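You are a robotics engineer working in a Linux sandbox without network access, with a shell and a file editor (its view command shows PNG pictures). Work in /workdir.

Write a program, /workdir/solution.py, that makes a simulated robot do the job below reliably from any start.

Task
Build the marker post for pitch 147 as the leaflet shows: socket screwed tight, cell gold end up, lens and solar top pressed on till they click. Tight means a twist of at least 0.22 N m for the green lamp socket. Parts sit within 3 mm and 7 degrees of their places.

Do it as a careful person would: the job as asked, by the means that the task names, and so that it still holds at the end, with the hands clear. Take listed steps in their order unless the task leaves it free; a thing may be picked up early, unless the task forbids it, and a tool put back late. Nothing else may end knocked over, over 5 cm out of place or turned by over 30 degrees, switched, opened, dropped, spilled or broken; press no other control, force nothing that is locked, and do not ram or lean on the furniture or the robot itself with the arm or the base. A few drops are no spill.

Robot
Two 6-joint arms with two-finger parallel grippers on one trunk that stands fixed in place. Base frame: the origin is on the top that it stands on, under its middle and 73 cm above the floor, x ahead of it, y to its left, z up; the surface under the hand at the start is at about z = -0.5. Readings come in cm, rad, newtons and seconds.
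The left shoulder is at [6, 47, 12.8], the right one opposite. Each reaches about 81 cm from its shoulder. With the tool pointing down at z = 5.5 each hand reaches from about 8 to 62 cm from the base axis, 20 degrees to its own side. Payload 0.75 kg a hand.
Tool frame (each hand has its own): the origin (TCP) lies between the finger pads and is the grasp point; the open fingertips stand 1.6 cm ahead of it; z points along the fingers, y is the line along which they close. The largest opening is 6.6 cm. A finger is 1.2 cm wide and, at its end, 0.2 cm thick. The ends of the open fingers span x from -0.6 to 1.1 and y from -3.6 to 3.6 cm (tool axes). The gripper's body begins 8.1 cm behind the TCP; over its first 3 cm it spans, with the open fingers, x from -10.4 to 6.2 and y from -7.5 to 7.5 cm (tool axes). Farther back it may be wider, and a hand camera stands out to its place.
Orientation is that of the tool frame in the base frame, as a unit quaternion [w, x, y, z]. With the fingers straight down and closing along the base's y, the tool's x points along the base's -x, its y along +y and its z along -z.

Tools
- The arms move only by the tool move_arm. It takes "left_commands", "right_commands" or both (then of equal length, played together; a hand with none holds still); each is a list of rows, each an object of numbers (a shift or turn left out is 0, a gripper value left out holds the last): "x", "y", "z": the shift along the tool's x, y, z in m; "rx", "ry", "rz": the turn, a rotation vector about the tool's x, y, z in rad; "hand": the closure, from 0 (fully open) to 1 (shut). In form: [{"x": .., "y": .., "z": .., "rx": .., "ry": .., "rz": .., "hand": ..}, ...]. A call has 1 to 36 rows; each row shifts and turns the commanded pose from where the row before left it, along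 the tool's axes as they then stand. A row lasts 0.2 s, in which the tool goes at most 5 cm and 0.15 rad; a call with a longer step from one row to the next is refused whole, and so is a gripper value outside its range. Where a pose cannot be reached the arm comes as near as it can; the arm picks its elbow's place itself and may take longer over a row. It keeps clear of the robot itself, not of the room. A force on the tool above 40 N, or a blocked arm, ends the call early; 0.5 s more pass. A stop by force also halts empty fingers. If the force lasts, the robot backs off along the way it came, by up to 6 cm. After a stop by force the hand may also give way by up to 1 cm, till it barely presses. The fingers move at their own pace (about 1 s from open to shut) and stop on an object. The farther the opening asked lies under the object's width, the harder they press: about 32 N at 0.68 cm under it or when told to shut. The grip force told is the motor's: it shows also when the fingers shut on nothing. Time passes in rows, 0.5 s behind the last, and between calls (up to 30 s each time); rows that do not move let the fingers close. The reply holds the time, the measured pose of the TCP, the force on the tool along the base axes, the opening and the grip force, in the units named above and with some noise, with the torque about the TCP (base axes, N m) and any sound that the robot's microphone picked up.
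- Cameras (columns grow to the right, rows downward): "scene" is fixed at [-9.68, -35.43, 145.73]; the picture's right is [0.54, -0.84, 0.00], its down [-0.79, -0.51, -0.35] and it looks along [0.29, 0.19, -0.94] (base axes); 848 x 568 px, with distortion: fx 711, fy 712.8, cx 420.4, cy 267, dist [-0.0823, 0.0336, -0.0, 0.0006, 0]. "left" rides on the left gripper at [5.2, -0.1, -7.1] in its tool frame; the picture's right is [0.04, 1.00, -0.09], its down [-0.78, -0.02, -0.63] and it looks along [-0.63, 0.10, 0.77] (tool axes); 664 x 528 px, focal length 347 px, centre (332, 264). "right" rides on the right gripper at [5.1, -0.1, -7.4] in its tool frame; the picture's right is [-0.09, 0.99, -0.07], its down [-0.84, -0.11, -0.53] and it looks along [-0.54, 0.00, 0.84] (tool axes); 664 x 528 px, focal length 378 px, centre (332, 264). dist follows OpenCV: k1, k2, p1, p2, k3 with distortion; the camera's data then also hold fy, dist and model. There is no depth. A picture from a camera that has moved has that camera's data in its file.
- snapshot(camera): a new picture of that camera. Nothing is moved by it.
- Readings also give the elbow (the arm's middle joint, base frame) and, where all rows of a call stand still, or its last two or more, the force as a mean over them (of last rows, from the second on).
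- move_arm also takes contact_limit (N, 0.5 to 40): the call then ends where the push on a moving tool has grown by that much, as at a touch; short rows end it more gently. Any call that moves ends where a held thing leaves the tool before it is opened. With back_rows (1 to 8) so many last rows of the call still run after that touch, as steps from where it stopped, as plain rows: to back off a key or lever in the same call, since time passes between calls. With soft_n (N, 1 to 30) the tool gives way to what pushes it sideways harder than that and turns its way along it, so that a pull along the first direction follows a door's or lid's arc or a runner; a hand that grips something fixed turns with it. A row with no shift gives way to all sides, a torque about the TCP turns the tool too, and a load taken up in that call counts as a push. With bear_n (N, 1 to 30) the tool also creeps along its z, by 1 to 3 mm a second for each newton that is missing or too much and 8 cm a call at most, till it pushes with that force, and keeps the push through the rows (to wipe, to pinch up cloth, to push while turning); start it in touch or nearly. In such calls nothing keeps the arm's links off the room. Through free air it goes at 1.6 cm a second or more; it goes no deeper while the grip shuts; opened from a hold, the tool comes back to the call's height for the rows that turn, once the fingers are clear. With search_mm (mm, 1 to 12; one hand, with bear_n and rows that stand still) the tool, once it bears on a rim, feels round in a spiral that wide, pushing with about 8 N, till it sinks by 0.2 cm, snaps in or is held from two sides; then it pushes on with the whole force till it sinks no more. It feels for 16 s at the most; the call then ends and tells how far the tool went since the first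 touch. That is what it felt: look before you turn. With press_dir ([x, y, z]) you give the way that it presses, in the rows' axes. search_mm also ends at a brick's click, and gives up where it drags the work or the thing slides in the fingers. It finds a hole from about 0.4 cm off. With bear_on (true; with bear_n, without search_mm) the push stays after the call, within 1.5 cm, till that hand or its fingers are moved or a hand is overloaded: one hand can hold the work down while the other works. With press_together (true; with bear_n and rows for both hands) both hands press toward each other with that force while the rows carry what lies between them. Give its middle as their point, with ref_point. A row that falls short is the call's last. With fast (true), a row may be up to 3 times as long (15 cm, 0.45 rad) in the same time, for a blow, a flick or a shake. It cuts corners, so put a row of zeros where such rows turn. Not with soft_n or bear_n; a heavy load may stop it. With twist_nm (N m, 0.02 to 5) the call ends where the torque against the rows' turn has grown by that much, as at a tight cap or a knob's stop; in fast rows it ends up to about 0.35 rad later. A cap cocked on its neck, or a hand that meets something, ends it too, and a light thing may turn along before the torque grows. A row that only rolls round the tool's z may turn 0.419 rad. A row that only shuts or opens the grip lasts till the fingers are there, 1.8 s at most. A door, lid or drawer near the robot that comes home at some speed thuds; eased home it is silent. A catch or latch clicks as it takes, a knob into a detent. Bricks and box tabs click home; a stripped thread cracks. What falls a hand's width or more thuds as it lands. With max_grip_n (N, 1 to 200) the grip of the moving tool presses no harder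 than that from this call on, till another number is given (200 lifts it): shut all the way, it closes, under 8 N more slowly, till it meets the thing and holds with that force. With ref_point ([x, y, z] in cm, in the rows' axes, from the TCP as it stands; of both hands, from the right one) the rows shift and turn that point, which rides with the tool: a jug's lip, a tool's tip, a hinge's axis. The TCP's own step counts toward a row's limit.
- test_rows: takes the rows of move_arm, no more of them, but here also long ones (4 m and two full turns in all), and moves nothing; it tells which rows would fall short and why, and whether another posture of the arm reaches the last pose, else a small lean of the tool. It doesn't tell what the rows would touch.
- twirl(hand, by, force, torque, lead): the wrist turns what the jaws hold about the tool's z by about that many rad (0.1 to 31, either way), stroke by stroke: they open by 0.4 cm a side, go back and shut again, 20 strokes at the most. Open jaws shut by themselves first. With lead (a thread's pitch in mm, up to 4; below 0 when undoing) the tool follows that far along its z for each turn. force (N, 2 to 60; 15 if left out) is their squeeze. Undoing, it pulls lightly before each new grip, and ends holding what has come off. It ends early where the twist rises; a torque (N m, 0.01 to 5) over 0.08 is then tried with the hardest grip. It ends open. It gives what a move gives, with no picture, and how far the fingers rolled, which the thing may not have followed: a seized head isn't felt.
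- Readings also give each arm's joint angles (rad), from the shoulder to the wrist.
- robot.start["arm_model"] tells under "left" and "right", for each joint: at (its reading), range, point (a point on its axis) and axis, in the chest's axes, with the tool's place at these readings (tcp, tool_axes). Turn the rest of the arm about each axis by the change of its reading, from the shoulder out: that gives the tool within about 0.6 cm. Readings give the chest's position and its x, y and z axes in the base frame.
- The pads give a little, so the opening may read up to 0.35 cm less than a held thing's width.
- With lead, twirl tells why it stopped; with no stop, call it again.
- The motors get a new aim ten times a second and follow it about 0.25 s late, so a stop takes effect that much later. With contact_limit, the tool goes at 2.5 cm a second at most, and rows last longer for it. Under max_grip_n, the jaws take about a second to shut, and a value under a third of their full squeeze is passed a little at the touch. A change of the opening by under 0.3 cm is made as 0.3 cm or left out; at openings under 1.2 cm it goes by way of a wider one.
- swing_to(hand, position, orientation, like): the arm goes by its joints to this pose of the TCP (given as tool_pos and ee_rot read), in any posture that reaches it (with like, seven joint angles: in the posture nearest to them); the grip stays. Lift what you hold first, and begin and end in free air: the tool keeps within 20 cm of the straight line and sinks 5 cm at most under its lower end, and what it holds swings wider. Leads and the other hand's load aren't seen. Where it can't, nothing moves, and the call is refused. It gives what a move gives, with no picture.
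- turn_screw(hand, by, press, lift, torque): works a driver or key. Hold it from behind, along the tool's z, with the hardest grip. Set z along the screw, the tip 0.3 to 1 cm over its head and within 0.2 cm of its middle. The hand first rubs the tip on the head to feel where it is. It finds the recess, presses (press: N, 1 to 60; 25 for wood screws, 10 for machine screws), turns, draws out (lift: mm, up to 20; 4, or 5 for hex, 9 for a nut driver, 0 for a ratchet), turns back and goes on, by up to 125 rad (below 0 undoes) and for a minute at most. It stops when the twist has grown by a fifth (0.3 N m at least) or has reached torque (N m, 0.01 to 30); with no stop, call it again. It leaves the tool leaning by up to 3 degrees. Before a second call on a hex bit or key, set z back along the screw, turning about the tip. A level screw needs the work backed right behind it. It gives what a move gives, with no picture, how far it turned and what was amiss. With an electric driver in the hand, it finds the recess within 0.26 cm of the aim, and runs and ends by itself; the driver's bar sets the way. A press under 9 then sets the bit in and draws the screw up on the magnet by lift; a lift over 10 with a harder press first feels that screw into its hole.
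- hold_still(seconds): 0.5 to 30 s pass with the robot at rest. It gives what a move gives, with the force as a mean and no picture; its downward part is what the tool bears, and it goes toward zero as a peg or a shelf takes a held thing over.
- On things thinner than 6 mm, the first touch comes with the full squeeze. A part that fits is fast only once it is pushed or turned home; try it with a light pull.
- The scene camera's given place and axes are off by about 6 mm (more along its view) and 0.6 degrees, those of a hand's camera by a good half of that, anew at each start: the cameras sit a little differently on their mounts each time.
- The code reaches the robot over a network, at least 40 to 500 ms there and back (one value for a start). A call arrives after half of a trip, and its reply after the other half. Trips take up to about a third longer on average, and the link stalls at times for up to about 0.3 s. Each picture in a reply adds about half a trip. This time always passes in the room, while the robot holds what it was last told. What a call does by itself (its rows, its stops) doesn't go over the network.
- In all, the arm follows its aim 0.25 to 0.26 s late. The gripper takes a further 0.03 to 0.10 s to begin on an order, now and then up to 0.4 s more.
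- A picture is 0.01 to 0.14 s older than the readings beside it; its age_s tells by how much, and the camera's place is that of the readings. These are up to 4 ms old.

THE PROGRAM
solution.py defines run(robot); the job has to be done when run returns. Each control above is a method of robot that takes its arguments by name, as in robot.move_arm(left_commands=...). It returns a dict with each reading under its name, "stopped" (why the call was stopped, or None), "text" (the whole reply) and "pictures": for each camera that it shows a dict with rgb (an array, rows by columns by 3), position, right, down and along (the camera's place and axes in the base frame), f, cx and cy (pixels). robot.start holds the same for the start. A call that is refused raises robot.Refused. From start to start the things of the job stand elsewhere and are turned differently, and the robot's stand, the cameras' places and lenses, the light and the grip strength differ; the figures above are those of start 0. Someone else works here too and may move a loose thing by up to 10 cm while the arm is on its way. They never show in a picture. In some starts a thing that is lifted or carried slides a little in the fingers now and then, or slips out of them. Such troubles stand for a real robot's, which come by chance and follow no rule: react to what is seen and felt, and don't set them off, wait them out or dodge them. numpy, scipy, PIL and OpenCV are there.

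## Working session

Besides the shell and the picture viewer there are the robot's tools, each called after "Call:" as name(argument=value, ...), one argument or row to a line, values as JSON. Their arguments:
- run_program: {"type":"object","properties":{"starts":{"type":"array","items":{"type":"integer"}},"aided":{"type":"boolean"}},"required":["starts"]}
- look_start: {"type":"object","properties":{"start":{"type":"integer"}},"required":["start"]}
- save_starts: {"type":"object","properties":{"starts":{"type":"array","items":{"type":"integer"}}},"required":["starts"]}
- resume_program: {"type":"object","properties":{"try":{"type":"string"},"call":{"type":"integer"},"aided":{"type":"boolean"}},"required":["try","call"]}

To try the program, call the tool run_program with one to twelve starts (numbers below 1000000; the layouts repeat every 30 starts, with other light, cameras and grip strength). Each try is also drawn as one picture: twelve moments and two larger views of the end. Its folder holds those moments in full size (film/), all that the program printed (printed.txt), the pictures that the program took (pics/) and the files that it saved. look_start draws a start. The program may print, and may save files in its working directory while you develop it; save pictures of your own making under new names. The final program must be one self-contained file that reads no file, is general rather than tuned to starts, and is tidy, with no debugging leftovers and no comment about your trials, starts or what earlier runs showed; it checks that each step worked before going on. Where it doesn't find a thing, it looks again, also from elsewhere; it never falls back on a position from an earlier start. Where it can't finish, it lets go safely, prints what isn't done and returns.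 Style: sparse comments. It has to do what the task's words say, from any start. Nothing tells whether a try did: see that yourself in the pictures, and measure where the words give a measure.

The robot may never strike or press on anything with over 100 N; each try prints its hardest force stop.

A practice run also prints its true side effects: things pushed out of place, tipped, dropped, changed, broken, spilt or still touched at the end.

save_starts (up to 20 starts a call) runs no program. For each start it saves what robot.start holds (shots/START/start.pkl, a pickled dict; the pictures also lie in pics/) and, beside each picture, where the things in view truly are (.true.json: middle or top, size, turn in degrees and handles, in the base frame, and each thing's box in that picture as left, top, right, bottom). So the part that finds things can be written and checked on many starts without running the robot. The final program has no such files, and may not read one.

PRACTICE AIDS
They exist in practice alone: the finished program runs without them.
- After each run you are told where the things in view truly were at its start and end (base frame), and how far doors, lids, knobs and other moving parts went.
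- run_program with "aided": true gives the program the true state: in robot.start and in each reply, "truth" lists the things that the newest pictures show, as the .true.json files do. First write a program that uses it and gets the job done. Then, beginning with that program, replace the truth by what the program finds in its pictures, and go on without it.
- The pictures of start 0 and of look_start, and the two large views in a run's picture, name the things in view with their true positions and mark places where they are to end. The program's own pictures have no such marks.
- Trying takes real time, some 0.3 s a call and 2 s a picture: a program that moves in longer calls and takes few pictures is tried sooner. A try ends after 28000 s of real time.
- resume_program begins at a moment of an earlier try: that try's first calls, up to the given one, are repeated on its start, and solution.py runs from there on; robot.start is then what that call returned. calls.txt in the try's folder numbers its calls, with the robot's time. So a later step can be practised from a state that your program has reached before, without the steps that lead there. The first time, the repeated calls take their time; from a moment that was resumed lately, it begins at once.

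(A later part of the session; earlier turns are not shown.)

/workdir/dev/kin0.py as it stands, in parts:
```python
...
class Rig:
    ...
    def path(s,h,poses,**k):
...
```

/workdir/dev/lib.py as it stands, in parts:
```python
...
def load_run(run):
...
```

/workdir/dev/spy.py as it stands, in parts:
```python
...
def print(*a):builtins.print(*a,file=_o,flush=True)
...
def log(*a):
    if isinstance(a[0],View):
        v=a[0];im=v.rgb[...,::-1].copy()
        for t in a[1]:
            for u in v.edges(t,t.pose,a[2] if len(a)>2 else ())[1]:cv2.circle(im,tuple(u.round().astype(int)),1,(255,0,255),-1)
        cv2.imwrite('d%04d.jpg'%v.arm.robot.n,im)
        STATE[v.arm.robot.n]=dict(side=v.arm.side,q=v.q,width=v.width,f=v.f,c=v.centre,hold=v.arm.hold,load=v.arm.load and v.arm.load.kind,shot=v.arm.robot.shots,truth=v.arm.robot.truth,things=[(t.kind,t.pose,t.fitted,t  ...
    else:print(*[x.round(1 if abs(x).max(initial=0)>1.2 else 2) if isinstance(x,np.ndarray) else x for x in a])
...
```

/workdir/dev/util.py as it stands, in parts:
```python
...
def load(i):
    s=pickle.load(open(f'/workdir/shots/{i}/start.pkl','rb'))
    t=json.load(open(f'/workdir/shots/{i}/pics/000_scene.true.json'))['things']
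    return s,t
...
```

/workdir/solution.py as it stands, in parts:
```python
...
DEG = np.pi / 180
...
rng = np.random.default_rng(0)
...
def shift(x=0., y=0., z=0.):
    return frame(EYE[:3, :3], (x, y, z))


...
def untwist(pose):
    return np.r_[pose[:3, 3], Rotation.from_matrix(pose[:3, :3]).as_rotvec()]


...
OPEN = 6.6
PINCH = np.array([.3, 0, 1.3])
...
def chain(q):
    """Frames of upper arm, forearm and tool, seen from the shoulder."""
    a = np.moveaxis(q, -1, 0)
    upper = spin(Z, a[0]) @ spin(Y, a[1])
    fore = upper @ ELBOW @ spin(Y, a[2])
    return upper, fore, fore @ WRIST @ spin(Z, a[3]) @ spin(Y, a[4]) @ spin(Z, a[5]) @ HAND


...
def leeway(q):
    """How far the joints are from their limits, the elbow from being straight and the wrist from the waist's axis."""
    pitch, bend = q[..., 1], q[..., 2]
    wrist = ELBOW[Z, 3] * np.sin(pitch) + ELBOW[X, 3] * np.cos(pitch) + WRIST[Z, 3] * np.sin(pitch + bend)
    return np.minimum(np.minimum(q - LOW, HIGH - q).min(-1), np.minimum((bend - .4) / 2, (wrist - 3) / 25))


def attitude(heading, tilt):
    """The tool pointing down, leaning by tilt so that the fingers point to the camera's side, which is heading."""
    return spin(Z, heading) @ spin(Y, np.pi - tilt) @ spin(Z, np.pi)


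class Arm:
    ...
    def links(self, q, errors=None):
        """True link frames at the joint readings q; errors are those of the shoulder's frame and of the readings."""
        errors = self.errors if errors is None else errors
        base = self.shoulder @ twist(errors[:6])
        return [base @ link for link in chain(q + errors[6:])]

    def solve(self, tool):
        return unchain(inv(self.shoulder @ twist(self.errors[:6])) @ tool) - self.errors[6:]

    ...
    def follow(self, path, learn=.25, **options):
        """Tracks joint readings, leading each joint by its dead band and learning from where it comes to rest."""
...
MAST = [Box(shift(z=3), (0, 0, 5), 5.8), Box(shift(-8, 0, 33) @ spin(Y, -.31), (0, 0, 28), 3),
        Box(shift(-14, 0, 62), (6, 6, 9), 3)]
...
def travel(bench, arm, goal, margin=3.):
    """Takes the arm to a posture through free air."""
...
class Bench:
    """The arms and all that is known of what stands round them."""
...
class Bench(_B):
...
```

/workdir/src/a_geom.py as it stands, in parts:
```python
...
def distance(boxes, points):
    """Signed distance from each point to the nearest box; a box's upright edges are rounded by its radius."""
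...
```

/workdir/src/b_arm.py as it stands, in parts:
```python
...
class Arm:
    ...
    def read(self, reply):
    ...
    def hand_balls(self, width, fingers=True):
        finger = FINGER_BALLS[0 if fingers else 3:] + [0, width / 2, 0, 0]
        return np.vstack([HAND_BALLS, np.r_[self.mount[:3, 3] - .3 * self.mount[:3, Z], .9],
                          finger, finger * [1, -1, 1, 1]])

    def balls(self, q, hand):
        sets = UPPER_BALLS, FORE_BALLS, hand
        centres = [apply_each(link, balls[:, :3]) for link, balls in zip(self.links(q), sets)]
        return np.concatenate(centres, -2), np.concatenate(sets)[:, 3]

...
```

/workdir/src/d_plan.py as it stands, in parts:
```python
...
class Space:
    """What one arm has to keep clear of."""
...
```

Call:
run_program(
  starts=[0,1,2,3,4,6,7,8,9,10,11,12],
  aided=true,
)

```text
start 0: the program did not end by itself; ended at 400 s after 127 calls; force stops 0; side effects: none; picture: runs/019_start0/film.png
truly, at the start (base frame, cm): black post plinth middle [27.5, 12.4, 0.3], turned 151.0 degrees; yellow reflector band middle [23.8, -52.8, 0.0], turned 134.0 degrees; green number block middle [53.1, -51.2, 1.0], turned 152.0 degrees; blue number block middle [48.4, -1.0, 1.0], turned 140.0 degrees; red number block middle [0.8, 19.7, 1.0], turned -23.0 degrees; yellow reflector band middle [17.4, -1.8, 0.0], turned 5.0 degrees; white tent block middle [43.6, 15.7, 1.0], turned -110.0 degrees; grey cover plate middle [44.8, -17.5, 0.0], turned -88.0 degrees; purple lamp cell middle [32.2, -28.3, 1.8], turned 54.0 degrees; white light ring middle [20.5, 22.8, 0.2], turned -72.0 degrees; green lamp socket middle [27.8, -41.5, 0.9], turned 157.0 degrees; clear lamp lens middle [18.0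, -13.1, 1.8], turned -77.0 degrees; black solar top middle [44.0, -27.0, 0.3], turned -76.0 degrees; marker post foot middle [30.9, -8.5, 10.0], turned -80.0 degrees; leaflet middle [57.8, 26.3, 11.9], turned -80.0 degrees
truly, at the end (base frame, cm): black post plinth middle [27.5, 12.4, 0.3], turned 151.0 degrees; yellow reflector band middle [23.8, -52.8, 0.0], turned 134.0 degrees; green number block middle [53.1, -51.2, 1.0], turned 152.0 degrees; blue number block middle [48.4, -1.0, 1.0], turned 140.0 degrees; red number block middle [0.8, 19.7, 1.0], turned -23.0 degrees; yellow reflector band middle [17.4, -1.8, 0.0], turned 5.0 degrees; white tent block middle [43.6, 15.7, 1.0], turned -110.0 degrees; grey cover plate middle [44.8, -17.5, 0.0], turned -88.0 degrees; purple lamp cell middle [32.2, -28.3, 1.8], turned 54.0 degrees; white light ring middle [20.5, 22.8, 0.2], turned -72.0 degrees; green lamp socket middle [27.8, -41.5, 0.9], turned 157.0 degrees; clear lamp lens middle [18.0, -13.1, 1.8], turned -77.0 degrees; black solar top middle [44.0, -27.0, 0.3], turned -76.0 degrees; leaflet middle [57.8, 26.3, 11.9], turned -80.0 degrees; marker post foot middle [30.9, -8.5, 10.0], turned -80.0 degrees

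start 1: the program ran to its end; ended at 1233 s after 606 calls; force stops 0; side effects: none; picture: runs/019_start1/film.png
truly, at the start (base frame, cm): black post plinth middle [19.1, 27.8, 0.7], turned -64.0 degrees; yellow reflector band middle [27.7, 38.8, 0.4], turned -98.0 degrees; green number block middle [51.1, -25.3, 1.4], turned -132.0 degrees; blue number block middle [8.9, 20.4, 1.4], turned -140.0 degrees; red number block middle [37.7, 19.2, 1.4], turned -11.0 degrees; yellow reflector band middle [31.2, -38.0, 0.4], turned -96.0 degrees; white tent block middle [12.0, -20.7, 1.4], turned 22.0 degrees; grey cover plate middle [23.8, 13.2, 0.3], turned -60.0 degrees; purple lamp cell middle [26.7, -16.5, 2.3], turned 85.0 degrees; white light ring middle [31.4, -21.9, 0.6], turned -111.0 degrees; green lamp socket middle [48.4, 0.9, 1.3], turned 78.0 degrees; clear lamp lens middle [36.6, 39.2, 2.4], turned 76.0 degrees; black solar top middle [26.9, 28.4, 0.7], turned -119.0 degrees; marker post foot middle [32.9, 0.5, 11.4], turned -67.0 degrees; leaflet middle [53.7, 34.0, 12.0], turned -77.0 degrees
truly, at the end (base frame, cm): black post plinth middle [17.2, -8.8, 0.7], turned 34.0 degrees; yellow reflector band middle [27.7, 38.8, 0.4], turned -98.0 degrees; green number block middle [51.1, -25.3, 1.4], turned -132.0 degrees; blue number block middle [8.9, 20.4, 1.4], turned -140.0 degrees; red number block middle [37.7, 19.2, 1.4], turned -11.0 degrees; yellow reflector band middle [31.2, -38.0, 0.4], turned -96.0 degrees; white tent block middle [12.0, -20.7, 1.4], turned 22.0 degrees; grey cover plate middle [23.8, 13.2, 0.3], turned -60.0 degrees; purple lamp cell middle [26.7, -16.5, 2.3], turned 85.0 degrees; white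 light ring middle [31.4, -21.9, 0.6], turned -111.0 degrees; green lamp socket middle [48.4, 0.9, 1.3], turned 78.0 degrees; clear lamp lens middle [36.6, 39.2, 2.4], turned 76.0 degrees; black solar top middle [26.9, 28.4, 0.7], turned -119.0 degrees; leaflet middle [53.7, 34.0, 12.0], turned -77.0 degrees

start 2: the program ran to its end; ended at 1714 s after 771 calls; force stops 0; side effects: none; picture: runs/019_start2/film.png
truly, at the start (base frame, cm): black post plinth middle [42.2, 21.4, -0.1], turned -117.0 degrees; yellow reflector band middle [56.4, -22.2, -0.4], turned -94.0 degrees; green number block middle [43.1, -20.4, 0.6], turned 1.0 degrees; blue number block middle [32.9, -22.3, 0.6], turned -20.0 degrees; red number block middle [50.0, -2.7, 0.6], turned -129.0 degrees; yellow reflector band middle [35.3, 40.0, -0.4], turned 111.0 degrees; white tent block middle [27.6, 31.4, 0.6], turned -45.0 degrees; grey cover plate middle [47.2, -33.5, -0.5], turned 164.0 degrees; purple lamp cell middle [21.0, 5.6, 1.5], turned 114.0 degrees; white light ring middle [22.8, -3.1, -0.2], turned 43.0 degrees; green lamp socket middle [20.1, -35.1, 0.5], turned 16.0 degrees; clear lamp lens middle [29.0, 12.9, 1.5], turned 9.0 degrees; black solar top middle [34.9, 25.2, -0.1], turned 97.0 degrees; marker post foot middle [33.9, 0.8, 10.1], turned -84.0 degrees; leaflet middle [59.9, 38.4, 13.2], turned -81.0 degrees
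truly, at the end (base frame, cm): black post plinth middle [34.0, 0.7, 3.3], turned -84.0 degrees; yellow reflector band middle [33.9, 0.8, 4.8], turned -85.0 degrees; green number block middle [33.8, 0.8, 6.9], turned 96.0 degrees; blue number block middle [33.9, 0.8, 10.0], turned -84.0 degrees; red number block middle [33.9, 0.7, 13.1], turned -173.0 degrees; yellow reflector band middle [33.8, 0.8, 15.2], turned 6.0 degrees; white tent block middle [33.9, 0.8, 17.4], turned -174.0 degrees; grey cover plate middle [33.9, 0.8, 19.4], turned -84.0 degrees; purple lamp cell middle [21.0, 5.6, 1.5], turned 114.0 degrees; white light ring middle [22.8, -3.1, -0.2], turned 43.0 degrees; green lamp socket middle [20.1, -35.1, 0.5], turned 16.0 degrees; clear lamp lens middle [29.0, 12.9, 1.5], turned 9.0 degrees; black solar top middle [34.9, 25.2, -0.1], turned 97.0 degrees

start 3: the program ran to its end; ended at 770 s after 354 calls; force stops 0; side effects: none; picture: runs/019_start3/film.png
truly, at the start (base frame, cm): black post plinth middle [37.3, 37.7, 0.5], turned 100.0 degrees; yellow reflector band middle [24.3, 42.6, 0.2], turned 86.0 degrees; green number block middle [48.1, 19.4, 1.2], turned 112.0 degrees; blue number block middle [33.6, 10.4, 1.2], turned -180.0 degrees; red number block middle [46.7, -2.0, 1.2], turned -179.0 degrees; yellow reflector band middle [60.5, -11.6, 0.2], turned -50.0 degrees; white tent block middle [47.6, -12.4, 1.2], turned -136.0 degrees; grey cover plate middle [14.0, 29.8, 0.1], turned -6.0 degrees; purple lamp cell middle [57.8, -30.3, 2.0], turned 158.0 degrees; white light ring middle [42.2, -44.9, 0.4], turned 173.0 degrees; green lamp socket middle [22.7, 3.8, 1.1], turned 51.0 degrees; clear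 lamp lens middle [48.3, -21.3, 2.0], turned -22.0 degrees; marker post foot middle [35.0, -2.8, 10.4], turned -83.0 degrees; leaflet middle [62.1, 23.9, 12.7], turned -83.0 degrees
truly, at the end (base frame, cm): black post plinth middle [35.1, -2.9, 3.8], turned 8.0 degrees; yellow reflector band middle [24.3, 42.6, 0.2], turned 86.0 degrees; green number block middle [48.1, 19.4, 1.2], turned 112.0 degrees; blue number block middle [41.6, 12.0, 1.2], turned -176.0 degrees; red number block middle [46.7, -2.0, 1.2], turned -179.0 degrees; yellow reflector band middle [60.5, -11.6, 0.2], turned -50.0 degrees; white tent block middle [47.6, -12.4, 1.2], turned -136.0 degrees; grey cover plate middle [14.0, 29.8, 0.1], turned -6.0 degrees; purple lamp cell middle [57.8, -30.3, 2.0], turned 158.0 degrees; white light ring middle [42.2, -44.9, 0.4], turned 173.0 degrees; green lamp socket middle [22.7, 3.8, 1.1], turned 51.0 degrees; clear lamp lens middle [48.3, -21.3, 2.0], turned -22.0 degrees; black solar top middle [55.0, -45.2, 0.5], turned 49.0 degrees

start 4: the program ran to its end; ended at 3152 s after 1616 calls; force stops 0; side effects: none; picture: runs/019_start4/film.png
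truly, at the start (base frame, cm): black post plinth middle [19.3, 24.2, 0.2], turned -49.0 degrees; yellow reflector band middle [12.2, -9.8, -0.1], turned 16.0 degrees; green number block middle [43.8, 6.8, 0.9], turned 65.0 degrees; blue number block middle [56.9, 4.0, 0.9], turned -9.0 degrees; red number block middle [37.1, -15.3, 0.9], turned 87.0 degrees; yellow reflector band middle [48.0, -7.6, -0.1], turned -66.0 degrees; white tent block middle [10.1, 5.9, 0.9], turned -75.0 degrees; grey cover plate middle [27.1, -35.9, -0.2], turned 159.0 degrees; purple lamp cell middle [25.4, 18.6, 1.9], turned 113.0 degrees; white light ring middle [36.3, 33.8, 0.1], turned 175.0 degrees; green lamp socket middle [25.2, -10.8, 0.8], turned 38.0 degrees; clear lamp lens middle [36.5, 22.5, 1.9], turned -15.0 degrees; black solar top middle [27.2, 29.2, 0.2], turned -111.0 degrees; leaflet middle [51.7, 43.6, 11.8], turned -78.0 degrees
truly, at the end (base frame, cm): black post plinth middle [27.0, 2.1, 3.9], turned 100.0 degrees; yellow reflector band middle [27.0, 2.1, 16.7], turned -172.0 degrees; green number block middle [26.9, 2.1, 7.7], turned 9.0 degrees; blue number block middle [27.0, 2.2, 11.1], turned -81.0 degrees; red number block middle [26.9, 2.1, 14.4], turned 99.0 degrees; yellow reflector band middle [26.9, 2.1, 5.4], turned -80.0 degrees; white tent block middle [27.0, 2.1, 19.0], turned 8.0 degrees; grey cover plate middle [26.9, 2.1, 21.2], turned -172.0 degrees; purple lamp cell middle [26.9, 2.1, 25.9], turned 77.0 degrees; white light ring middle [27.0, 2.1, 25.7], turned 154.0 degrees; green lamp socket middle [26.9, 2.2, 23.3], turned -34.0 degrees; clear lamp lens middle [26.9, 2.2, 26.7], turned -66.0 degrees; black solar top middle [26.9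, 2.2, 29.7], turned -118.0 degrees; leaflet middle [51.7, 43.6, 11.8], turned -78.0 degrees

start 6: the program ran to its end; ended at 2534 s after 1271 calls; force stops 0; side effects: none; picture: runs/019_start6/film.png
truly, at the start (base frame, cm): black post plinth middle [35.2, 22.3, 0.3], turned 59.0 degrees; yellow reflector band middle [0.9, 28.3, 0.0], turned -47.0 degrees; green number block middle [37.8, 11.4, 1.0], turned -120.0 degrees; blue number block middle [39.3, -25.4, 1.0], turned -165.0 degrees; red number block middle [28.0, 41.2, 1.0], turned 130.0 degrees; yellow reflector band middle [18.0, 14.9, 0.0], turned -149.0 degrees; white tent block middle [47.9, 3.2, 1.0], turned 160.0 degrees; grey cover plate middle [14.9, 22.8, -0.1], turned 12.0 degrees; purple lamp cell middle [-0.2, -18.6, 1.8], turned -158.0 degrees; white light ring middle [45.3, -31.9, 0.2], turned -146.0 degrees; green lamp socket middle [14.2, -21.8, 0.9], turned -167.0 degrees; clear lamp lens middle [26.8, 23.1, 1.9], turned 12.0 degrees; black solar top middle [40.1, -7.3, 0.3], turned 28.0 degrees; marker post foot middle [25.8, 1.8, 10.3], turned -76.0 degrees; leaflet middle [49.7, 33.5, 11.9], turned -76.0 degrees
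truly, at the end (base frame, cm): black post plinth middle [25.9, 1.7, 3.6], turned -166.0 degrees; yellow reflector band middle [25.9, 1.8, 15.4], turned 103.0 degrees; green number block middle [25.9, 1.8, 7.2], turned -77.0 degrees; blue number block middle [25.9, 1.7, 10.2], turned -77.0 degrees; red number block middle [25.9, 1.7, 13.3], turned 13.0 degrees; yellow reflector band middle [25.9, 1.8, 5.1], turned 13.0 degrees; white tent block middle [25.9, 1.7, 17.5], turned -168.0 degrees; grey cover plate middle [25.9, 1.7, 19.5], turned 12.0 degrees; white light ring middle [25.9, 1.8, 23.6], turned -59.0 degrees; green lamp socket middle [25.9, 1.8, 21.4], turned 168.0 degrees; clear lamp lens middle [25.9, 1.8, 24.5], turned 23.0 degrees; black solar top middle [25.9, 1.8, 27.2], turned 40.0 degrees; leaflet middle [49.7, 33.5, 11.9], turned -76.0 degrees

start 7: the program ran to its end; ended at 1182 s after 570 calls; force stops 0; side effects: none; picture: runs/019_start7/film.png
truly, at the start (base frame, cm): black post plinth middle [38.4, 31.9, 0.4], turned 112.0 degrees; yellow reflector band middle [42.5, -32.8, 0.1], turned -106.0 degrees; green number block middle [35.7, -51.3, 1.1], turned -51.0 degrees; blue number block middle [29.5, 13.9, 1.1], turned 161.0 degrees; red number block middle [37.9, 2.3, 1.1], turned 43.0 degrees; yellow reflector band middle [8.9, 23.6, 0.1], turned -166.0 degrees; white tent block middle [26.9, 5.8, 1.1], turned -170.0 degrees; grey cover plate middle [38.8, 15.3, 0.0], turned 16.0 degrees; purple lamp cell middle [47.9, -17.4, 1.9], turned 92.0 degrees; white light ring middle [18.1, -12.8, 0.3], turned 174.0 degrees; green lamp socket middle [28.0, -44.3, 1.0], turned 161.0 degrees; clear lamp lens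 middle [28.3, -26.6, 2.0], turned 63.0 degrees; black solar top middle [20.5, -5.7, 0.4], turned -80.0 degrees; marker post foot middle [33.5, -10.4, 10.8], turned -96.0 degrees; leaflet middle [64.8, 17.2, 11.9], turned -92.0 degrees
truly, at the end (base frame, cm): black post plinth middle [17.3, 4.6, 0.4], turned -138.0 degrees; yellow reflector band middle [42.5, -32.8, 0.1], turned -106.0 degrees; green number block middle [35.7, -51.3, 1.1], turned -51.0 degrees; blue number block middle [29.5, 13.9, 1.1], turned 161.0 degrees; red number block middle [37.9, 2.3, 1.1], turned 43.0 degrees; yellow reflector band middle [8.9, 23.6, 0.1], turned -166.0 degrees; white tent block middle [26.9, 5.8, 1.1], turned -170.0 degrees; grey cover plate middle [38.8, 15.3, 0.0], turned 16.0 degrees; purple lamp cell middle [47.9, -17.4, 1.9], turned 92.0 degrees; white light ring middle [18.1, -12.8, 0.3], turned 174.0 degrees; green lamp socket middle [28.0, -44.3, 1.0], turned 161.0 degrees; clear lamp lens middle [28.3, -26.6, 2.0], turned 63.0 degrees; black solar top middle [20.5, -5.7, 0.4], turned -80.0 degrees

start 8: the program did not end by itself; ended at 376 s after 125 calls; force stops 0; side effects: none; picture: runs/019_start8/film.png
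truly, at the start (base frame, cm): black post plinth middle [22.9, 20.1, 0.5], turned -108.0 degrees; yellow reflector band middle [31.8, 26.2, 0.2], turned 59.0 degrees; green number block middle [47.6, -6.0, 1.2], turned -98.0 degrees; blue number block middle [18.0, 9.9, 1.2], turned -150.0 degrees; red number block middle [19.7, -6.6, 1.2], turned 150.0 degrees; yellow reflector band middle [41.8, -37.2, 0.2], turned -178.0 degrees; white tent block middle [41.2, 20.3, 1.2], turned -39.0 degrees; grey cover plate middle [50.5, -15.8, 0.1], turned 179.0 degrees; purple lamp cell middle [28.6, -30.3, 2.1], turned -5.0 degrees; white light ring middle [31.9, -24.4, 0.4], turned 166.0 degrees; green lamp socket middle [29.6, -49.0, 1.1], turned -80.0 degrees; clear lamp lens middle [51.5, 26.0, 2.2], turned 141.0 degrees; black solar top middle [5.2, 17.1, 0.5], turned -139.0 degrees; marker post foot middle [34.3, -5.4, 11.1], turned -94.0 degrees; leaflet middle [66.2, 11.1, 13.4], turned -98.0 degrees
truly, at the end (base frame, cm): black post plinth middle [22.9, 20.1, 0.5], turned -108.0 degrees; yellow reflector band middle [31.8, 26.2, 0.2], turned 59.0 degrees; green number block middle [47.6, -6.0, 1.2], turned -98.0 degrees; blue number block middle [18.0, 9.9, 1.2], turned -150.0 degrees; red number block middle [19.7, -6.6, 1.2], turned 150.0 degrees; yellow reflector band middle [41.8, -37.2, 0.2], turned -178.0 degrees; white tent block middle [41.2, 20.3, 1.2], turned -39.0 degrees; grey cover plate middle [50.5, -15.8, 0.1], turned 179.0 degrees; purple lamp cell middle [28.6, -30.3, 2.1], turned -5.0 degrees; white light ring middle [31.9, -24.4, 0.4], turned 166.0 degrees; green lamp socket middle [29.6, -49.0, 1.1], turned -80.0 degrees; clear lamp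 lens middle [51.5, 26.0, 2.2], turned 141.0 degrees; black solar top middle [5.2, 17.1, 0.5], turned -139.0 degrees; leaflet middle [66.2, 11.1, 13.4], turned -98.0 degrees; marker post foot middle [34.3, -5.4, 11.1], turned -94.0 degrees

start 9: the program ran to its end; ended at 2402 s after 1183 calls; force stops 0; side effects: none; picture: runs/019_start9/film.png
truly, at the start (base frame, cm): black post plinth middle [26.4, -39.7, 0.4], turned 23.0 degrees; yellow reflector band middle [48.8, -9.2, 0.1], turned 42.0 degrees; green number block middle [14.6, -13.2, 1.1], turned 179.0 degrees; blue number block middle [20.8, 29.8, 1.1], turned -51.0 degrees; red number block middle [45.0, 21.4, 1.1], turned -135.0 degrees; yellow reflector band middle [20.2, 13.3, 0.1], turned 176.0 degrees; white tent block middle [12.7, 2.3, 1.1], turned 99.0 degrees; grey cover plate middle [54.9, -17.2, 0.0], turned 94.0 degrees; purple lamp cell middle [48.7, 6.0, 1.9], turned -48.0 degrees; white light ring middle [35.3, 37.2, 0.3], turned 151.0 degrees; green lamp socket middle [35.2, -42.1, 1.0], turned -136.0 degrees; clear lamp lens middle [33.7, 14.9, 1.9], turned -90.0 degrees; black solar top middle [37.6, -19.5, 0.4], turned -138.0 degrees; marker post foot middle [31.2, -1.0, 10.1], turned -92.0 degrees; leaflet middle [63.0, 24.3, 13.0], turned -92.0 degrees
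truly, at the end (base frame, cm): black post plinth middle [30.3, -2.1, 3.6], turned -179.0 degrees; yellow reflector band middle [30.3, -2.0, 15.0], turned 89.0 degrees; green number block middle [30.4, -2.1, 7.1], turned -90.0 degrees; blue number block middle [30.4, -2.1, 10.0], turned -180.0 degrees; red number block middle [30.3, -2.0, 13.0], turned 90.0 degrees; yellow reflector band middle [30.3, -2.1, 5.0], turned 90.0 degrees; white tent block middle [30.3, -2.0, 17.0], turned 89.0 degrees; grey cover plate middle [30.3, -2.0, 19.0], turned 89.0 degrees; purple lamp cell middle [30.3, -2.1, 23.2], turned -45.0 degrees; white light ring middle [30.4, -2.1, 22.9], turned 135.0 degrees; green lamp socket middle [30.3, -2.1, 20.8], turned 79.0 degrees; clear lamp lens middle [30.3, -2.1, 23.8], turned -72.0 degrees; black solar top middle [30.3, -2.1, 26.5], turned -138.0 degrees

start 10: the program ran to its end; ended at 1317 s after 739 calls; force stops 0; side effects: none; picture: runs/019_start10/film.png
truly, at the start (base frame, cm): black post plinth middle [0.7, -14.6, 0.6], turned -61.0 degrees; yellow reflector band middle [29.5, 39.1, 0.3], turned 45.0 degrees; red number block middle [13.3, 18.8, 1.3], turned 169.0 degrees; blue number block middle [41.8, -8.6, 1.3], turned -115.0 degrees; green number block middle [35.8, 13.6, 1.3], turned -28.0 degrees; yellow reflector band middle [17.2, 26.3, 0.3], turned 1.0 degrees; white tent block middle [27.4, 23.3, 1.3], turned -177.0 degrees; grey cover plate middle [12.8, -27.3, 0.2], turned -48.0 degrees; purple lamp cell middle [40.7, 1.3, 2.1], turned -158.0 degrees; white light ring middle [6.9, 14.9, 0.5], turned -171.0 degrees; green lamp socket middle [20.5, -11.4, 1.2], turned -73.0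 degrees; clear lamp lens middle [26.1, -31.4, 2.2], turned 73.0 degrees; black solar top middle [27.0, -20.4, 0.6], turned 146.0 degrees; marker post foot middle [22.8, 4.3, 10.7], turned -90.0 degrees; leaflet middle [51.9, 26.8, 12.4], turned -88.0 degrees
truly, at the end (base frame, cm): black post plinth middle [22.8, 4.3, 3.9], turned 0.0 degrees; yellow reflector band middle [22.8, 4.2, 5.4], turned -90.0 degrees; red number block middle [22.8, 4.3, 7.5], turned -179.0 degrees; blue number block middle [22.7, 4.3, 10.5], turned -90.0 degrees; green number block middle [22.8, 4.3, 13.6], turned -89.0 degrees; yellow reflector band middle [22.8, 4.3, 15.7], turned -179.0 degrees; white tent block middle [22.8, 4.3, 17.8], turned -179.0 degrees; grey cover plate middle [12.8, -27.3, 0.2], turned -48.0 degrees; purple lamp cell middle [40.7, 1.3, 2.1], turned -158.0 degrees; white light ring middle [6.9, 14.9, 0.5], turned -171.0 degrees; green lamp socket middle [20.5, -11.4, 1.2], turned -73.0 degrees

start 11: the program ran to its end; ended at 1274 s after 591 calls; force stops 0; side effects: none; picture: runs/019_start11/film.png
truly, at the start (base frame, cm): black post plinth middle [42.1, -47.3, 0.2], turned 80.0 degrees; yellow reflector band middle [33.9, -33.1, -0.1], turned 36.0 degrees; green number block middle [43.7, 2.5, 0.9], turned 64.0 degrees; blue number block middle [29.1, -64.8, 0.9], turned 44.0 degrees; red number block middle [42.8, -27.3, 0.9], turned -20.0 degrees; yellow reflector band middle [15.1, 28.6, -0.1], turned -56.0 degrees; white tent block middle [27.7, 18.3, 0.9], turned -166.0 degrees; grey cover plate middle [34.4, 0.9, -0.2], turned 89.0 degrees; purple lamp cell middle [18.4, -18.0, 1.9], turned -109.0 degrees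; white light ring middle [43.5, 22.4, 0.1], turned -121.0 degrees; green lamp socket middle [19.2, -12.4, 0.8], turned -3.0 degrees; clear lamp lens middle [11.8, 12.0, 1.9], turned -30.0 degrees; black solar top middle [29.2, -46.4, 0.2], turned -101.0 degrees; marker post foot middle [32.5, -15.7, 11.2], turned -113.0 degrees
truly, at the end (base frame, cm): black post plinth middle [32.6, -15.7, 3.9], turned 67.0 degrees; yellow reflector band middle [25.9, -28.0, -0.1], turned 36.0 degrees; green number block middle [43.7, 2.5, 0.9], turned 64.0 degrees; blue number block middle [29.1, -64.8, 0.9], turned 44.0 degrees; red number block middle [42.8, -27.3, 0.9], turned -20.0 degrees; yellow reflector band middle [20.2, 6.7, -0.1], turned 83.0 degrees; white tent block middle [27.7, 18.3, 0.9], turned -166.0 degrees; grey cover plate middle [34.4, 0.9, -0.2], turned 89.0 degrees; purple lamp cell middle [18.4, -18.0, 1.9], turned -109.0 degrees; white light ring middle [43.5, 22.4, 0.1], turned -121.0 degrees; green lamp socket middle [19.2, -12.4, 0.8], turned -3.0 degrees; clear lamp lens middle [11.8, 12.0, 1.9], turned -30.0 degrees; black solar top middle [29.2, -46.4, 0.2], turned -101.0 degrees

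start 12: the program ran to its end; ended at 2550 s after 1474 calls; force stops 0; side effects: none; picture: runs/019_start12/film.png
truly, at the start (base frame, cm): black post plinth middle [27.0, 32.6, 0.2], turned -141.0 degrees; yellow reflector band middle [35.8, -29.0, -0.1], turned 61.0 degrees; green number block middle [37.4, 38.2, 0.9], turned -129.0 degrees; blue number block middle [43.2, 21.6, 0.9], turned 6.0 degrees; red number block middle [48.5, 0.1, 0.9], turned -85.0 degrees; yellow reflector band middle [28.1, 18.3, -0.1], turned -78.0 degrees; white tent block middle [55.9, -14.2, 0.9], turned -32.0 degrees; grey cover plate middle [15.1, 3.2, -0.2], turned 104.0 degrees; purple lamp cell middle [41.6, -12.6, 1.8], turned 121.0 degrees; white light ring middle [25.8, -36.4, 0.1], turned -70.0 degrees; green lamp socket middle [28.2, -11.6, 0.8], turned 153.0 degrees; clear lamp lens middle [49.8, -23.8, 1.9], turned -89.0 degrees; black solar top middle [34.8, -19.2, 0.2], turned -79.0 degrees; marker post foot middle [32.7, 3.7, 10.9], turned -93.0 degrees; leaflet middle [61.3, 34.8, 13.1], turned -92.0 degrees
truly, at the end (base frame, cm): black post plinth middle [30.5, -5.3, 3.8], turned 100.0 degrees; yellow reflector band middle [30.5, -5.3, 5.3], turned 100.0 degrees; green number block middle [30.5, -5.2, 7.6], turned -170.0 degrees; blue number block middle [30.5, -5.2, 10.8], turned -80.0 degrees; red number block middle [30.5, -5.2, 14.1], turned -80.0 degrees; yellow reflector band middle [30.5, -5.2, 16.3], turned -81.0 degrees; white tent block middle [30.5, -5.2, 18.6], turned 100.0 degrees; grey cover plate middle [30.5, -5.3, 20.7], turned 100.0 degrees; purple lamp cell middle [30.5, -5.3, 25.4], turned 73.0 degrees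; white light ring middle [30.5, -5.3, 25.1], turned -88.0 degrees; green lamp socket middle [30.5, -5.2, 22.8], turned -57.0 degrees; clear lamp lens middle [30.5, -5.2, 26.1], turned -33.0 degrees; black solar top middle [30.5, -5.2, 29.1], turned 157.0 degrees
```

```bash
cd /workdir; cat > dev/sum.sh <<'E'
#!/bin/bash
for d in $(ls -d /workdir/runs/$1_start* | sort -t t -k3 -n); do echo "== ${d##*/} $(grep END $d/out.txt)"; grep "Trying\|Not done\|built\|>>" $d/out.txt | grep -v "snap\|left the tool; the commanded pose is now the measured one$" | sed 's/Trying again: //; s/; the commanded.*//; s/stopped: stopped in row [0-9]* ([a-z]* hand)//; s/Not done: \([a-z]*\)[a-z, ]*/Not done: \1 /' | uniq -c | tr -s ' ' | cut -c1-150; tail -3 $d/printed.txt | cut -c1-200; done
E
chmod +x dev/sum.sh; dev/sum.sh 019
```

```text
== 019_start0 
== 019_start1 END calls 606 shots 90 cpu 75 wall 1191
 1 Not done: plinth (the plinth could not be fitted).
== 019_start2 END calls 771 shots 117 cpu 82 wall 1571
 1 the blue is no longer where it was.
 1 >> 662 move_arm right hand out of reach, approached as far as the arm can: row 2 (row 2: the arm would meet the robot's body; short by 0.7 cm and 0
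 1 the right arm stopped: out of reach.
 1 >> 670 move_arm right hand out of reach, approached as far as the arm can: row 2 (row 2: the arm would meet the robot's body; short by 0.4 cm and 0
 1 the right arm stopped: out of reach.
 1 >> 678 move_arm right hand out of reach, approached as far as the arm can: row 2 (row 2: the arm would meet the robot's body; short by 0.6 cm and 0
 1 the right arm stopped: out of reach.
 1 >> 686 move_arm right hand out of reach, approached as far as the arm can: row 2 (row 2: the arm would meet the robot's body; short by 0.5 cm and 0
 1 the right arm stopped: out of reach.
 1 >> 694 move_arm right hand out of reach, approached as far as the arm can: row 2 (row 2: the arm would meet the robot's body; short by 0.6 cm and 0
 1 the right arm stopped: out of reach.
 1 >> 702 move_arm right hand out of reach, approached as far as the arm can: row 2 (row 2: the arm would meet the robot's body; short by 0.5 cm and 0
 1 the right arm stopped: out of reach.
 1 >> 710 move_arm right hand out of reach, approached as far as the arm can: row 2 (row 2: the arm would meet the robot's body; short by 0.6 cm and 0
 1 the right arm stopped: out of reach.
 1 >> 718 move_arm right hand out of reach, approached as far as the arm can: row 2 (row 2: the arm would meet the robot's body; short by 0.7 cm and 0
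 1 the right arm stopped: out of reach.
 1 >> 726 move_arm right hand out of reach, approached as far as the arm can: row 2 (row 2: the arm would meet the robot's body; short by 0.4 cm and 0
 1 the right arm stopped: out of reach.
 1 >> 734 move_arm right hand out of reach, approached as far as the arm can: row 2 (row 2: the arm would meet the robot's body; short by 0.7 cm and 0
 1 the right arm stopped: out of reach.
 1 >> 742 move_arm right hand out of reach, approached as far as the arm can: row 2 (row 2: the arm would meet the robot's body; short by 0.5 cm and 0
 1 the right arm stopped: out of reach.
 1 >> 750 move_arm right hand out of reach, approached as far as the arm can: row 2 (row 2: the arm would meet the robot's body; short by 0.6 cm and 0
 1 the right arm stopped: out of reach.
 1 >> 758 move_arm right hand out of reach, approached as far as the arm can: row 2 (row 2: the arm would meet the robot's body; short by 0.6 cm and 0
 1 the right arm stopped: out of reach.
 1 >> 766 move_arm right hand out of reach, approached as far as the arm can: row 2 (row 2: the arm would meet the robot's body; short by 0.8 cm and 0
 1 the right arm stopped: out of reach.
 1 Not done: socket (the socket could not be fitted).
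== 019_start3 END calls 354 shots 55 cpu 68 wall 777
 1 >> 203 move_arm left hand out of reach, approached as far as the arm can: row 5 (row 5: the arm would meet the robot's body; short by 0.6 cm and 0.
 1 the left arm stopped: out of reach.
 1 >> 214 move_arm left hand out of reach, approached as far as the arm can: row 4 (row 4: the arm would meet the robot's body; short by 0.5 cm and 0.
 1 the left arm stopped: out of reach.
 1 >> 225 move_arm left hand out of reach, approached as far as the arm can: row 4 (row 4: the arm would meet the robot's body; short by 0.5 cm and 0.
 1 the left arm stopped: out of reach.
 1 >> 236 move_arm left hand out of reach, approached as far as the arm can: row 4 (row 4: the arm would meet the robot's body; short by 0.5 cm and 0.
 1 the left arm stopped: out of reach.
 1 >> 247 move_arm left hand out of reach, approached as far as the arm can: row 4 (row 4: the arm would meet the robot's body; short by 0.5 cm and 0.
 1 the left arm stopped: out of reach.
 1 >> 258 move_arm left hand out of reach, approached as far as the arm can: row 4 (row 4: the arm would meet the robot's body; short by 0.4 cm and 0.
 1 the left arm stopped: out of reach.
 1 >> 269 move_arm left hand out of reach, approached as far as the arm can: row 4 (row 4: the arm would meet the robot's body; short by 0.6 cm and 0.
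 1 the left arm stopped: out of reach.
 1 >> 280 move_arm left hand out of reach, approached as far as the arm can: row 4 (row 4: the arm would meet the robot's body; short by 0.5 cm and 0.
 1 the left arm stopped: out of reach.
 1 >> 291 move_arm left hand out of reach, approached as far as the arm can: row 5 (row 5: the arm would meet the robot's body; short by 0.5 cm and 0.
 1 the left arm stopped: out of reach.
 1 >> 302 move_arm left hand out of reach, approached as far as the arm can: row 4 (row 4: the arm would meet the robot's body; short by 0.5 cm and 0.
 1 the left arm stopped: out of reach.
 1 >> 313 move_arm left hand out of reach, approached as far as the arm can: row 5 (row 5: the arm would meet the robot's body; short by 0.5 cm and 0.
 1 the left arm stopped: out of reach.
 1 >> 324 move_arm left hand out of reach, approached as far as the arm can: row 5 (row 5: the arm would meet the robot's body; short by 0.6 cm and 0.
 1 the left arm stopped: out of reach.
 1 >> 335 move_arm left hand out of reach, approached as far as the arm can: row 4 (row 4: the arm would meet the robot's body; short by 0.5 cm and 0.
 1 the left arm stopped: out of reach.
 1 >> 346 move_arm left hand out of reach, approached as far as the arm can: row 4 (row 4: the arm would meet the robot's body; short by 0.6 cm and 0.
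 1 the left arm stopped: out of reach.
 1 Not done: band (the band could not be fitted).
== 019_start4 END calls 1616 shots 225 cpu 126 wall 3086
 1 the band is no longer where it was.
 1 the left arm : the held thing left the tool
 1 the post is not where it was.
 1 The marker post is built.
== 019_start6 END calls 1271 shots 159 cpu 104 wall 3054
 1 the blue is no longer where it was.
 1 the left arm cannot go straight there.
 1 The marker post is built.
== 019_start7 END calls 570 shots 94 cpu 78 wall 1106
 1 the plinth is no longer where it was.
 1 Not done: plinth (the plinth could not be fitted).
== 019_start8 
== 019_start9 END calls 1183 shots 149 cpu 104 wall 3047
 1 >> 576 move_arm right hand out of reach, approached as far as the arm can: row 19 (row 19: joint 5 at its end (1 is at the shoulder); short by 0.4 
 1 the right arm stopped: out of reach.
 1 the post is not where it was.
 1 The marker post is built.
== 019_start10 END calls 739 shots 119 cpu 80 wall 1183
 1 the band is no longer where it was.
 1 >> 563 move_arm right hand out of reach, approached as far as the arm can: row 1 (row 1: the arm would meet the robot's body; short by 0.5 cm and 0
 1 the right arm stopped: out of reach.
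 1 >> 576 move_arm right hand out of reach, approached as far as the arm can: row 2 (row 2: the arm would meet the robot's body; short by 0.7 cm and 0
 1 the right arm stopped: out of reach.
 1 >> 589 move_arm right hand out of reach, approached as far as the arm can: row 2 (row 2: the arm would meet the robot's body; short by 0.6 cm and 0
 1 the right arm stopped: out of reach.
 1 >> 602 move_arm right hand out of reach, approached as far as the arm can: row 2 (row 2: the arm would meet the robot's body; short by 0.5 cm and 0
 1 the right arm stopped: out of reach.
 1 >> 615 move_arm right hand out of reach, approached as far as the arm can: row 2 (row 2: the arm would meet the robot's body; short by 0.7 cm and 0
 1 the right arm stopped: out of reach.
 1 >> 628 move_arm right hand out of reach, approached as far as the arm can: row 2 (row 2: the arm would meet the robot's body; short by 0.6 cm and 0
 1 the right arm stopped: out of reach.
 1 >> 641 move_arm right hand out of reach, approached as far as the arm can: row 2 (row 2: the arm would meet the robot's body; short by 0.5 cm and 0
 1 the right arm stopped: out of reach.
 1 >> 654 move_arm right hand out of reach, approached as far as the arm can: row 2 (row 2: the arm would meet the robot's body; short by 0.6 cm and 0
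 1 the right arm stopped: out of reach.
 1 >> 667 move_arm right hand out of reach, approached as far as the arm can: row 2 (row 2: the arm would meet the robot's body; short by 0.6 cm and 0
 1 the right arm stopped: out of reach.
 1 >> 680 move_arm right hand out of reach, approached as far as the arm can: row 2 (row 2: the arm would meet the robot's body; short by 0.5 cm and 0
 1 the right arm stopped: out of reach.
 1 >> 693 move_arm right hand out of reach, approached as far as the arm can: row 2 (row 2: the arm would meet the robot's body; short by 0.7 cm and 0
 1 the right arm stopped: out of reach.
 1 >> 706 move_arm right hand out of reach, approached as far as the arm can: row 2 (row 2: the arm would meet the robot's body; short by 0.5 cm and 0
 1 the right arm stopped: out of reach.
 1 >> 719 move_arm right hand out of reach, approached as far as the arm can: row 2 (row 2: the arm would meet the robot's body; short by 0.7 cm and 0
 1 the right arm stopped: out of reach.
 1 >> 732 move_arm right hand out of reach, approached as far as the arm can: row 2 (row 2: the arm would meet the robot's body; short by 0.8 cm and 0
 1 the right arm stopped: out of reach.
 1 Not done: cover (the cover could not be fitted).
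== 019_start11 END calls 591 shots 95 cpu 87 wall 1276
 1 the band is no longer where it was.
 1 Not done: band (the band could not be fitted).
== 019_start12 END calls 1474 shots 204 cpu 120 wall 2957
 1 the band is no longer where it was.
 1 >> 600 move_arm right hand out of reach, approached as far as the arm can: row 21 (row 21: joint 5 at its end (1 is at the shoulder); short by 0.4 
 1 the right arm stopped: out of reach.
 1 the post is not where it was.
 3 the top does not go on.
 1 The marker post is built.
```

```bash
cd /workdir; cat > dev/sum.sh <<'E'
#!/bin/bash
for d in $(ls -dv /workdir/runs/$1_start*); do echo "== ${d##*/} $(grep END $d/out.txt)"; grep "Trying\|Not done\|>>" $d/out.txt | grep -v "snap\|>>.*left the tool\|stopped: out of reach" | sed 's/Trying again: //; s/; the commanded.*//; s/stopped: stopped in row [0-9]* ([a-z]* hand)//; s/Not done: \([a-z]*\)[a-z, ]*/Not done: \1 /; s/.*>>.*(row [0-9]*: //; s/; short by.*//; s/.*>> [0-9]* //' | awk '{if(!($0 in c))o[++n]=$0;c[$0]++}END{for(i=1;i<=n;i++)printf " %s%s |",(c[o[i]]>1?c[o[i]]"x ":""),substr(o[i],1,130);if(n)print ""}'; tail -3 $d/printed.txt | cut -c1-200; done
E
ls runs/019_start0 runs/019_start8; cat runs/019_start0/printed.txt runs/019_start0/out.txt | tail; dmesg 2>/dev/null | tail -5; cat /sys/fs/cgroup/memory.events /sys/fs/cgroup/memory.max 2>/dev/null; free -m; grep -v "spot\|look\|orient" runs/019_start1/out.txt | tr -s ' ' | head -16;  grep "onward\|landing" runs/019_start7/out.txt | tr -s ' ' | head -6;  grep "onward\|landing" runs/019_start11/out.txt | tr -s ' ' | head -8
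```

```text
runs/019_start0:
calls.txt
film
film.png
out.txt
pics
printed.txt
solution.py

runs/019_start8:
calls.txt
film
film.png
out.txt
pics
printed.txt
solution.py
               total        used        free      shared  buff/cache   available
Mem:            3984         374        3460          13         381        3610
Swap:              0           0           0
plinth 135 [18.9 27.6 0.9] 0 onward 0.06 left
 grasp 1.0 left -25
 grip 150 5.62 5.71 [-0.3 0.17 -0.48]
 study 153 [ 0.2 -0.11 -0.28 0.01 0.15 0.06] 0.66 0.66 5.62
 landing 142 0.28818051224303365 [ 17. -10.7 0. ]
 study 157 [ 0.02 -0. -0.03 0.05 0.1 -0.01] 0.72 0.72 5.62
plinth 169 [ 17. -10.7 0.9] 0 onward -9 None
 grasp 1.0 left -25
 grip 184 5.62 5.71 [-0.5 -2.2 0.4]
 study 187 [-0.02 -0.11 -0.38 0.02 0.18 0.08] 0.73 0.72 5.62
 landing 154 0.0636632122774216 [12.8 10.2 0. ]
 study 191 [ 0.02 0.06 -0.01 0.05 -0.06 -0.05] 0.73 0.73 5.62
plinth 204 [12.8 10.2 0.9] 0 onward 0.06 left
 grasp 1.0 left -25
 grip 219 5.62 5.71 [-0.38 -0.03 -0.48]
 study 222 [-0.06 -0.11 -0.35 0.01 0.06 -0.14] 0.75 0.75 5.62
plinth 140 [38.5 31.3 0.8] 0 onward -9 None
plinth 175 [38.2 37.5 0.9] 2 onward 1.0 left
 landing 57 1.0 [15.5 12.6 2.6]
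plinth 206 [16. 13.3 2.6] 1 onward 1.0 left
 landing 213 0.34314711724468167 [15.7 8.5 0. ]
plinth 237 [15.7 8.5 0.8] 0 onward -9 None
plinth 135 [ 42.8 -46.9 0.9] 0 onward 0.95 right
band 186 [ 34.3 -32.8 0.6] 0 onward 0.95 right
band 199 [14.9 28.8 0.6] 0 onward -9 None
 landing 36 0.6777098361864048 [18.8 3.7 0. ]
band 232 [18.8 3.7 0.6] 0 onward -9 None
 landing 140 0.10947204802029872 [39.1 13.7 0. ]
band 261 [39.1 13.7 0.6] 0 onward -9 None
 landing 108 0.9476401224401702 [18.4 5.1 0. ]
```

```bash
cd /workdir; cat > /tmp/a.py <<'E'
from dev.lib import *
import re
class B:pass
rows=[]
for run in sorted(glob.glob('runs/01[89]_start*')):
    if not os.path.exists(run+'/log.pkl'):continue
    L=pickle.load(open(run+'/log.pkl','rb'));S,arms,view=load_run(run[5:]);b=B();b.arms=list(arms.values());b.things=[];b.fixtures=[];k=0
    for a in b.arms:a.errors=np.zeros(12)
    sp={s:Space(b,a) for s,a in arms.items()};best=[]
    for n,(name,a,r) in enumerate(L):
        if name!='move_arm':continue
        side='left' if 'left_commands' in a else 'right';arm=arms[side];arm.read(r)
        hand=arm.hand_balls(arm.width);c,rad=arm.balls(arm.q,hand);own=c[-len(hand):];links=c[:len(rad)-len(hand)-2]
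        d=[distance([bx],own)-hand[:,3] for bx in sp[side].bases[4*(side=='right'):][:4]]+[norm(own[:,None]-links,axis=-1).min(-1)-3-hand[:,3]]
        rec=(min(x.min() for x in d[1:]),run[5:],n,side,arm.told[:3,3],arm.q,np.array([x.min() for x in d]).round(1),[int(x.argmin()) for x in d])
        if "robot's body" in r['text']:
            k+=1
            if k<2:print('HIT',*rec[1:],r['text'].split('\n')[0][-130:] if 0 else '')
        else:best.append(rec)
    print('ok ',*min(best,key=lambda x:x[0])[1:])
E
python3 /tmp/a.py | tr -s ' '; grep -h "robot's body" runs/019_start3/out.txt | head -1
```

```text
ok 018_start5 557 left [20.75 42.41 2.1 ] [ 0.14 0.09 2.46 -0.35 1.25 -0.29] [1.3 1.4 4.5 5.8 7.4] [13, 14, 16, 16, 0]
ok 019_start1 135 right [ 19.93 -46.95 40.37] [ 0.01 -0.69 1.54 -0. 1.99 -2.76] [37.9 36.8 30.7 23.7 0.5] [13, 13, 13, 13, 11]
HIT 019_start10 563 right [ 14.34 -27.57 3.42] [ 0.47 -0.11 2.69 0.96 0.98 0.66] [4.1 4.6 3.9 4.7 8.1] [23, 23, 3, 3, 0] 
ok 019_start10 432 left [20.37 12.78 30.87] [-1.31 0.21 1.06 0.28 2.06 2.23] [36.2 37.4 35. 31.8 3.4] [19, 19, 19, 19, 10]
ok 019_start11 184 left [19.87 47.19 40.03] [ 0.04 -0.7 1.56 -0.02 1.99 -2.76] [37.6 36.5 30.4 23.4 0.6] [13, 13, 13, 13, 11]
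ok 019_start12 600 right [28.41 -3.14 23.38] [ 0.83 0.86 0.43 0.92 2.17 -1.83] [37.7 40.4 40.4 39.2 1. ] [15, 15, 15, 15, 7]
HIT 019_start2 662 right [ 21.07 -38.63 7.71] [-0.23 -0.31 2.63 0.66 1.27 -2.36] [5.6 5.7 3.6 2.3 6.6] [13, 13, 16, 7, 0] 
ok 019_start2 144 right [ 19.83 -47.13 40.02] [-0.01 -0.69 1.56 0. 1.99 2.86] [37.7 36.6 30.5 23.6 0.2] [19, 19, 19, 19, 8]
HIT 019_start3 203 left [22.93 44.03 3.8 ] [ 0.45 -0.11 2.59 -0.58 1.15 -0.64] [3.5 3.1 3.5 4. 7.6] [13, 14, 7, 7, 0] 
ok 019_start3 209 right [ 19.83 -46.83 40.05] [ 0.02 -0.7 1.56 -0. 1.99 -2.79] [37.6 36.6 30.4 23.5 0.4] [13, 13, 13, 13, 11]
ok 019_start4 1065 right [26.74 1.12 23.52] [ 0.89 0.93 0.27 0.94 2.07 -1.56] [40.3 42.8 42.9 41.2 1.8] [16, 15, 15, 7, 7]
ok 019_start6 735 left [25.74 1.9 21.75] [-0.97 0.84 0.39 -0.58 2.18 1.84] [37.4 39.8 40.1 39.1 0.8] [19, 19, 21, 21, 3]
ok 019_start7 201 left [16.13 12.27 11.14] [-1.56 0.48 1.52 0.53 1.83 -2.58] [23. 23.8 25.7 26.5 2.9] [13, 13, 14, 17, 11]
ok 019_start9 581 right [30.61 -3.54 21.33] [ 0.8 0.92 0.37 0.89 2.17 -1.82] [37.1 40.1 40.4 39.6 0.8] [15, 15, 15, 15, 7]
   >> 203 move_arm left hand out of reach, approached as far as the arm can: row 5 (row 5: the arm would meet the robot's body; short by 0.6 cm and 0.0 rad)
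```

```bash
cd /workdir; cat > dev/x5.py <<'E'
import pickle
def log(*a):pass
def run(robot):
    b=Bench(robot);arm=b.arms[0];b.fixtures=[]
    raised = arm.q - np.outer(np.linspace(0, .3, 10), np.eye(6)[1]);arm.follow(raised)
    travel(b,arm,np.array([0,-.1,1.7,0,1.5,0]))
    sp=Space(b,arm);out=[];hand=arm.hand_balls(OPEN);home=arm.shoulder@chain(arm.aim)[2]
    def row(a,c):return dict(zip(("x","y","z","rx","ry","rz"),(untwist(inv(a)@c)/[100,100,100,1,1,1]).tolist()))
    while len(out)<900:
        mast=len(out)>=700
        ang=rng.uniform(-2.,1.);r=rng.uniform(13,27)
        p=(6+r*np.cos(ang),47+r*np.sin(ang)) if not mast else (rng.uniform(-3,18),rng.uniform(-5,22))
        T=shift(*p,rng.uniform(.5,9))@attitude(rng.uniform(-np.pi,np.pi),rng.uniform(-45,45)*DEG)@shift(*-PINCH)
        q=arm.solve(T)
        if leeway(q)<.08:continue
        c,rad=arm.balls(q,hand);d=(distance(MAST if mast else sp.bases[2:4],c[-len(hand):])-hand[:,3]).min()
        if not .5<d<7:continue
        hi=arm.links(np.r_[q[0]+.3*mast,.1,1.8,q[3:]])[2]
        mid=arm.links((np.r_[q[0]+.3*mast,.1,1.8,q[3:]]+arm.q)/2)[2]
        try:r=robot.test_rows(left_commands=[row(home,mid),row(mid,hi),row(hi,T)])
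        except robot.Refused as e:print(e);continue
        out.append((q,mast,d,r['text']))
    pickle.dump((out,hand),open('probe.pkl','wb'))
E
cat src/[a-z]_*.py dev/x5.py > solution.py
```

```text
(no output)
```

Call:
run_program(
  starts=[3],
  aided=true,
)

```text
start 3: the program ran to its end; ended at 120 s after 903 calls; force stops 0; side effects: none; picture: runs/020_start3/film.png
truly, at the start (base frame, cm): black post plinth middle [37.3, 37.7, 0.5], turned 100.0 degrees; yellow reflector band middle [24.3, 42.6, 0.2], turned 86.0 degrees; green number block middle [48.1, 19.4, 1.2], turned 112.0 degrees; blue number block middle [33.6, 10.4, 1.2], turned -180.0 degrees; red number block middle [46.7, -2.0, 1.2], turned -179.0 degrees; yellow reflector band middle [60.5, -11.6, 0.2], turned -50.0 degrees; white tent block middle [47.6, -12.4, 1.2], turned -136.0 degrees; grey cover plate middle [14.0, 29.8, 0.1], turned -6.0 degrees; purple lamp cell middle [57.8, -30.3, 2.0], turned 158.0 degrees; white light ring middle [42.2, -44.9, 0.4], turned 173.0 degrees; green lamp socket middle [22.7, 3.8, 1.1], turned 51.0 degrees; clear lamp lens middle [48.3, -21.3, 2.0], turned -22.0 degrees; marker post foot middle [35.0, -2.8, 10.4], turned -83.0 degrees; leaflet middle [62.1, 23.9, 12.7], turned -83.0 degrees
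truly, at the end (base frame, cm): black post plinth middle [37.3, 37.7, 0.5], turned 100.0 degrees; yellow reflector band middle [24.3, 42.6, 0.2], turned 86.0 degrees; green number block middle [48.1, 19.4, 1.2], turned 112.0 degrees; blue number block middle [33.6, 10.4, 1.2], turned -180.0 degrees; red number block middle [46.7, -2.0, 1.2], turned -179.0 degrees; yellow reflector band middle [60.5, -11.6, 0.2], turned -50.0 degrees; white tent block middle [47.6, -12.4, 1.2], turned -136.0 degrees; grey cover plate middle [14.0, 29.8, 0.1], turned -6.0 degrees; purple lamp cell middle [57.8, -30.3, 2.0], turned 158.0 degrees; white light ring middle [42.2, -44.9, 0.4], turned 173.0 degrees; green lamp socket middle [22.7, 3.8, 1.1], turned 51.0 degrees; clear lamp lens middle [48.3, -21.3, 2.0], turned -22.0 degrees; marker post foot middle [35.0, -2.8, 10.4], turned -83.0 degrees; leaflet middle [62.1, 23.9, 12.7], turned -83.0 degrees
```

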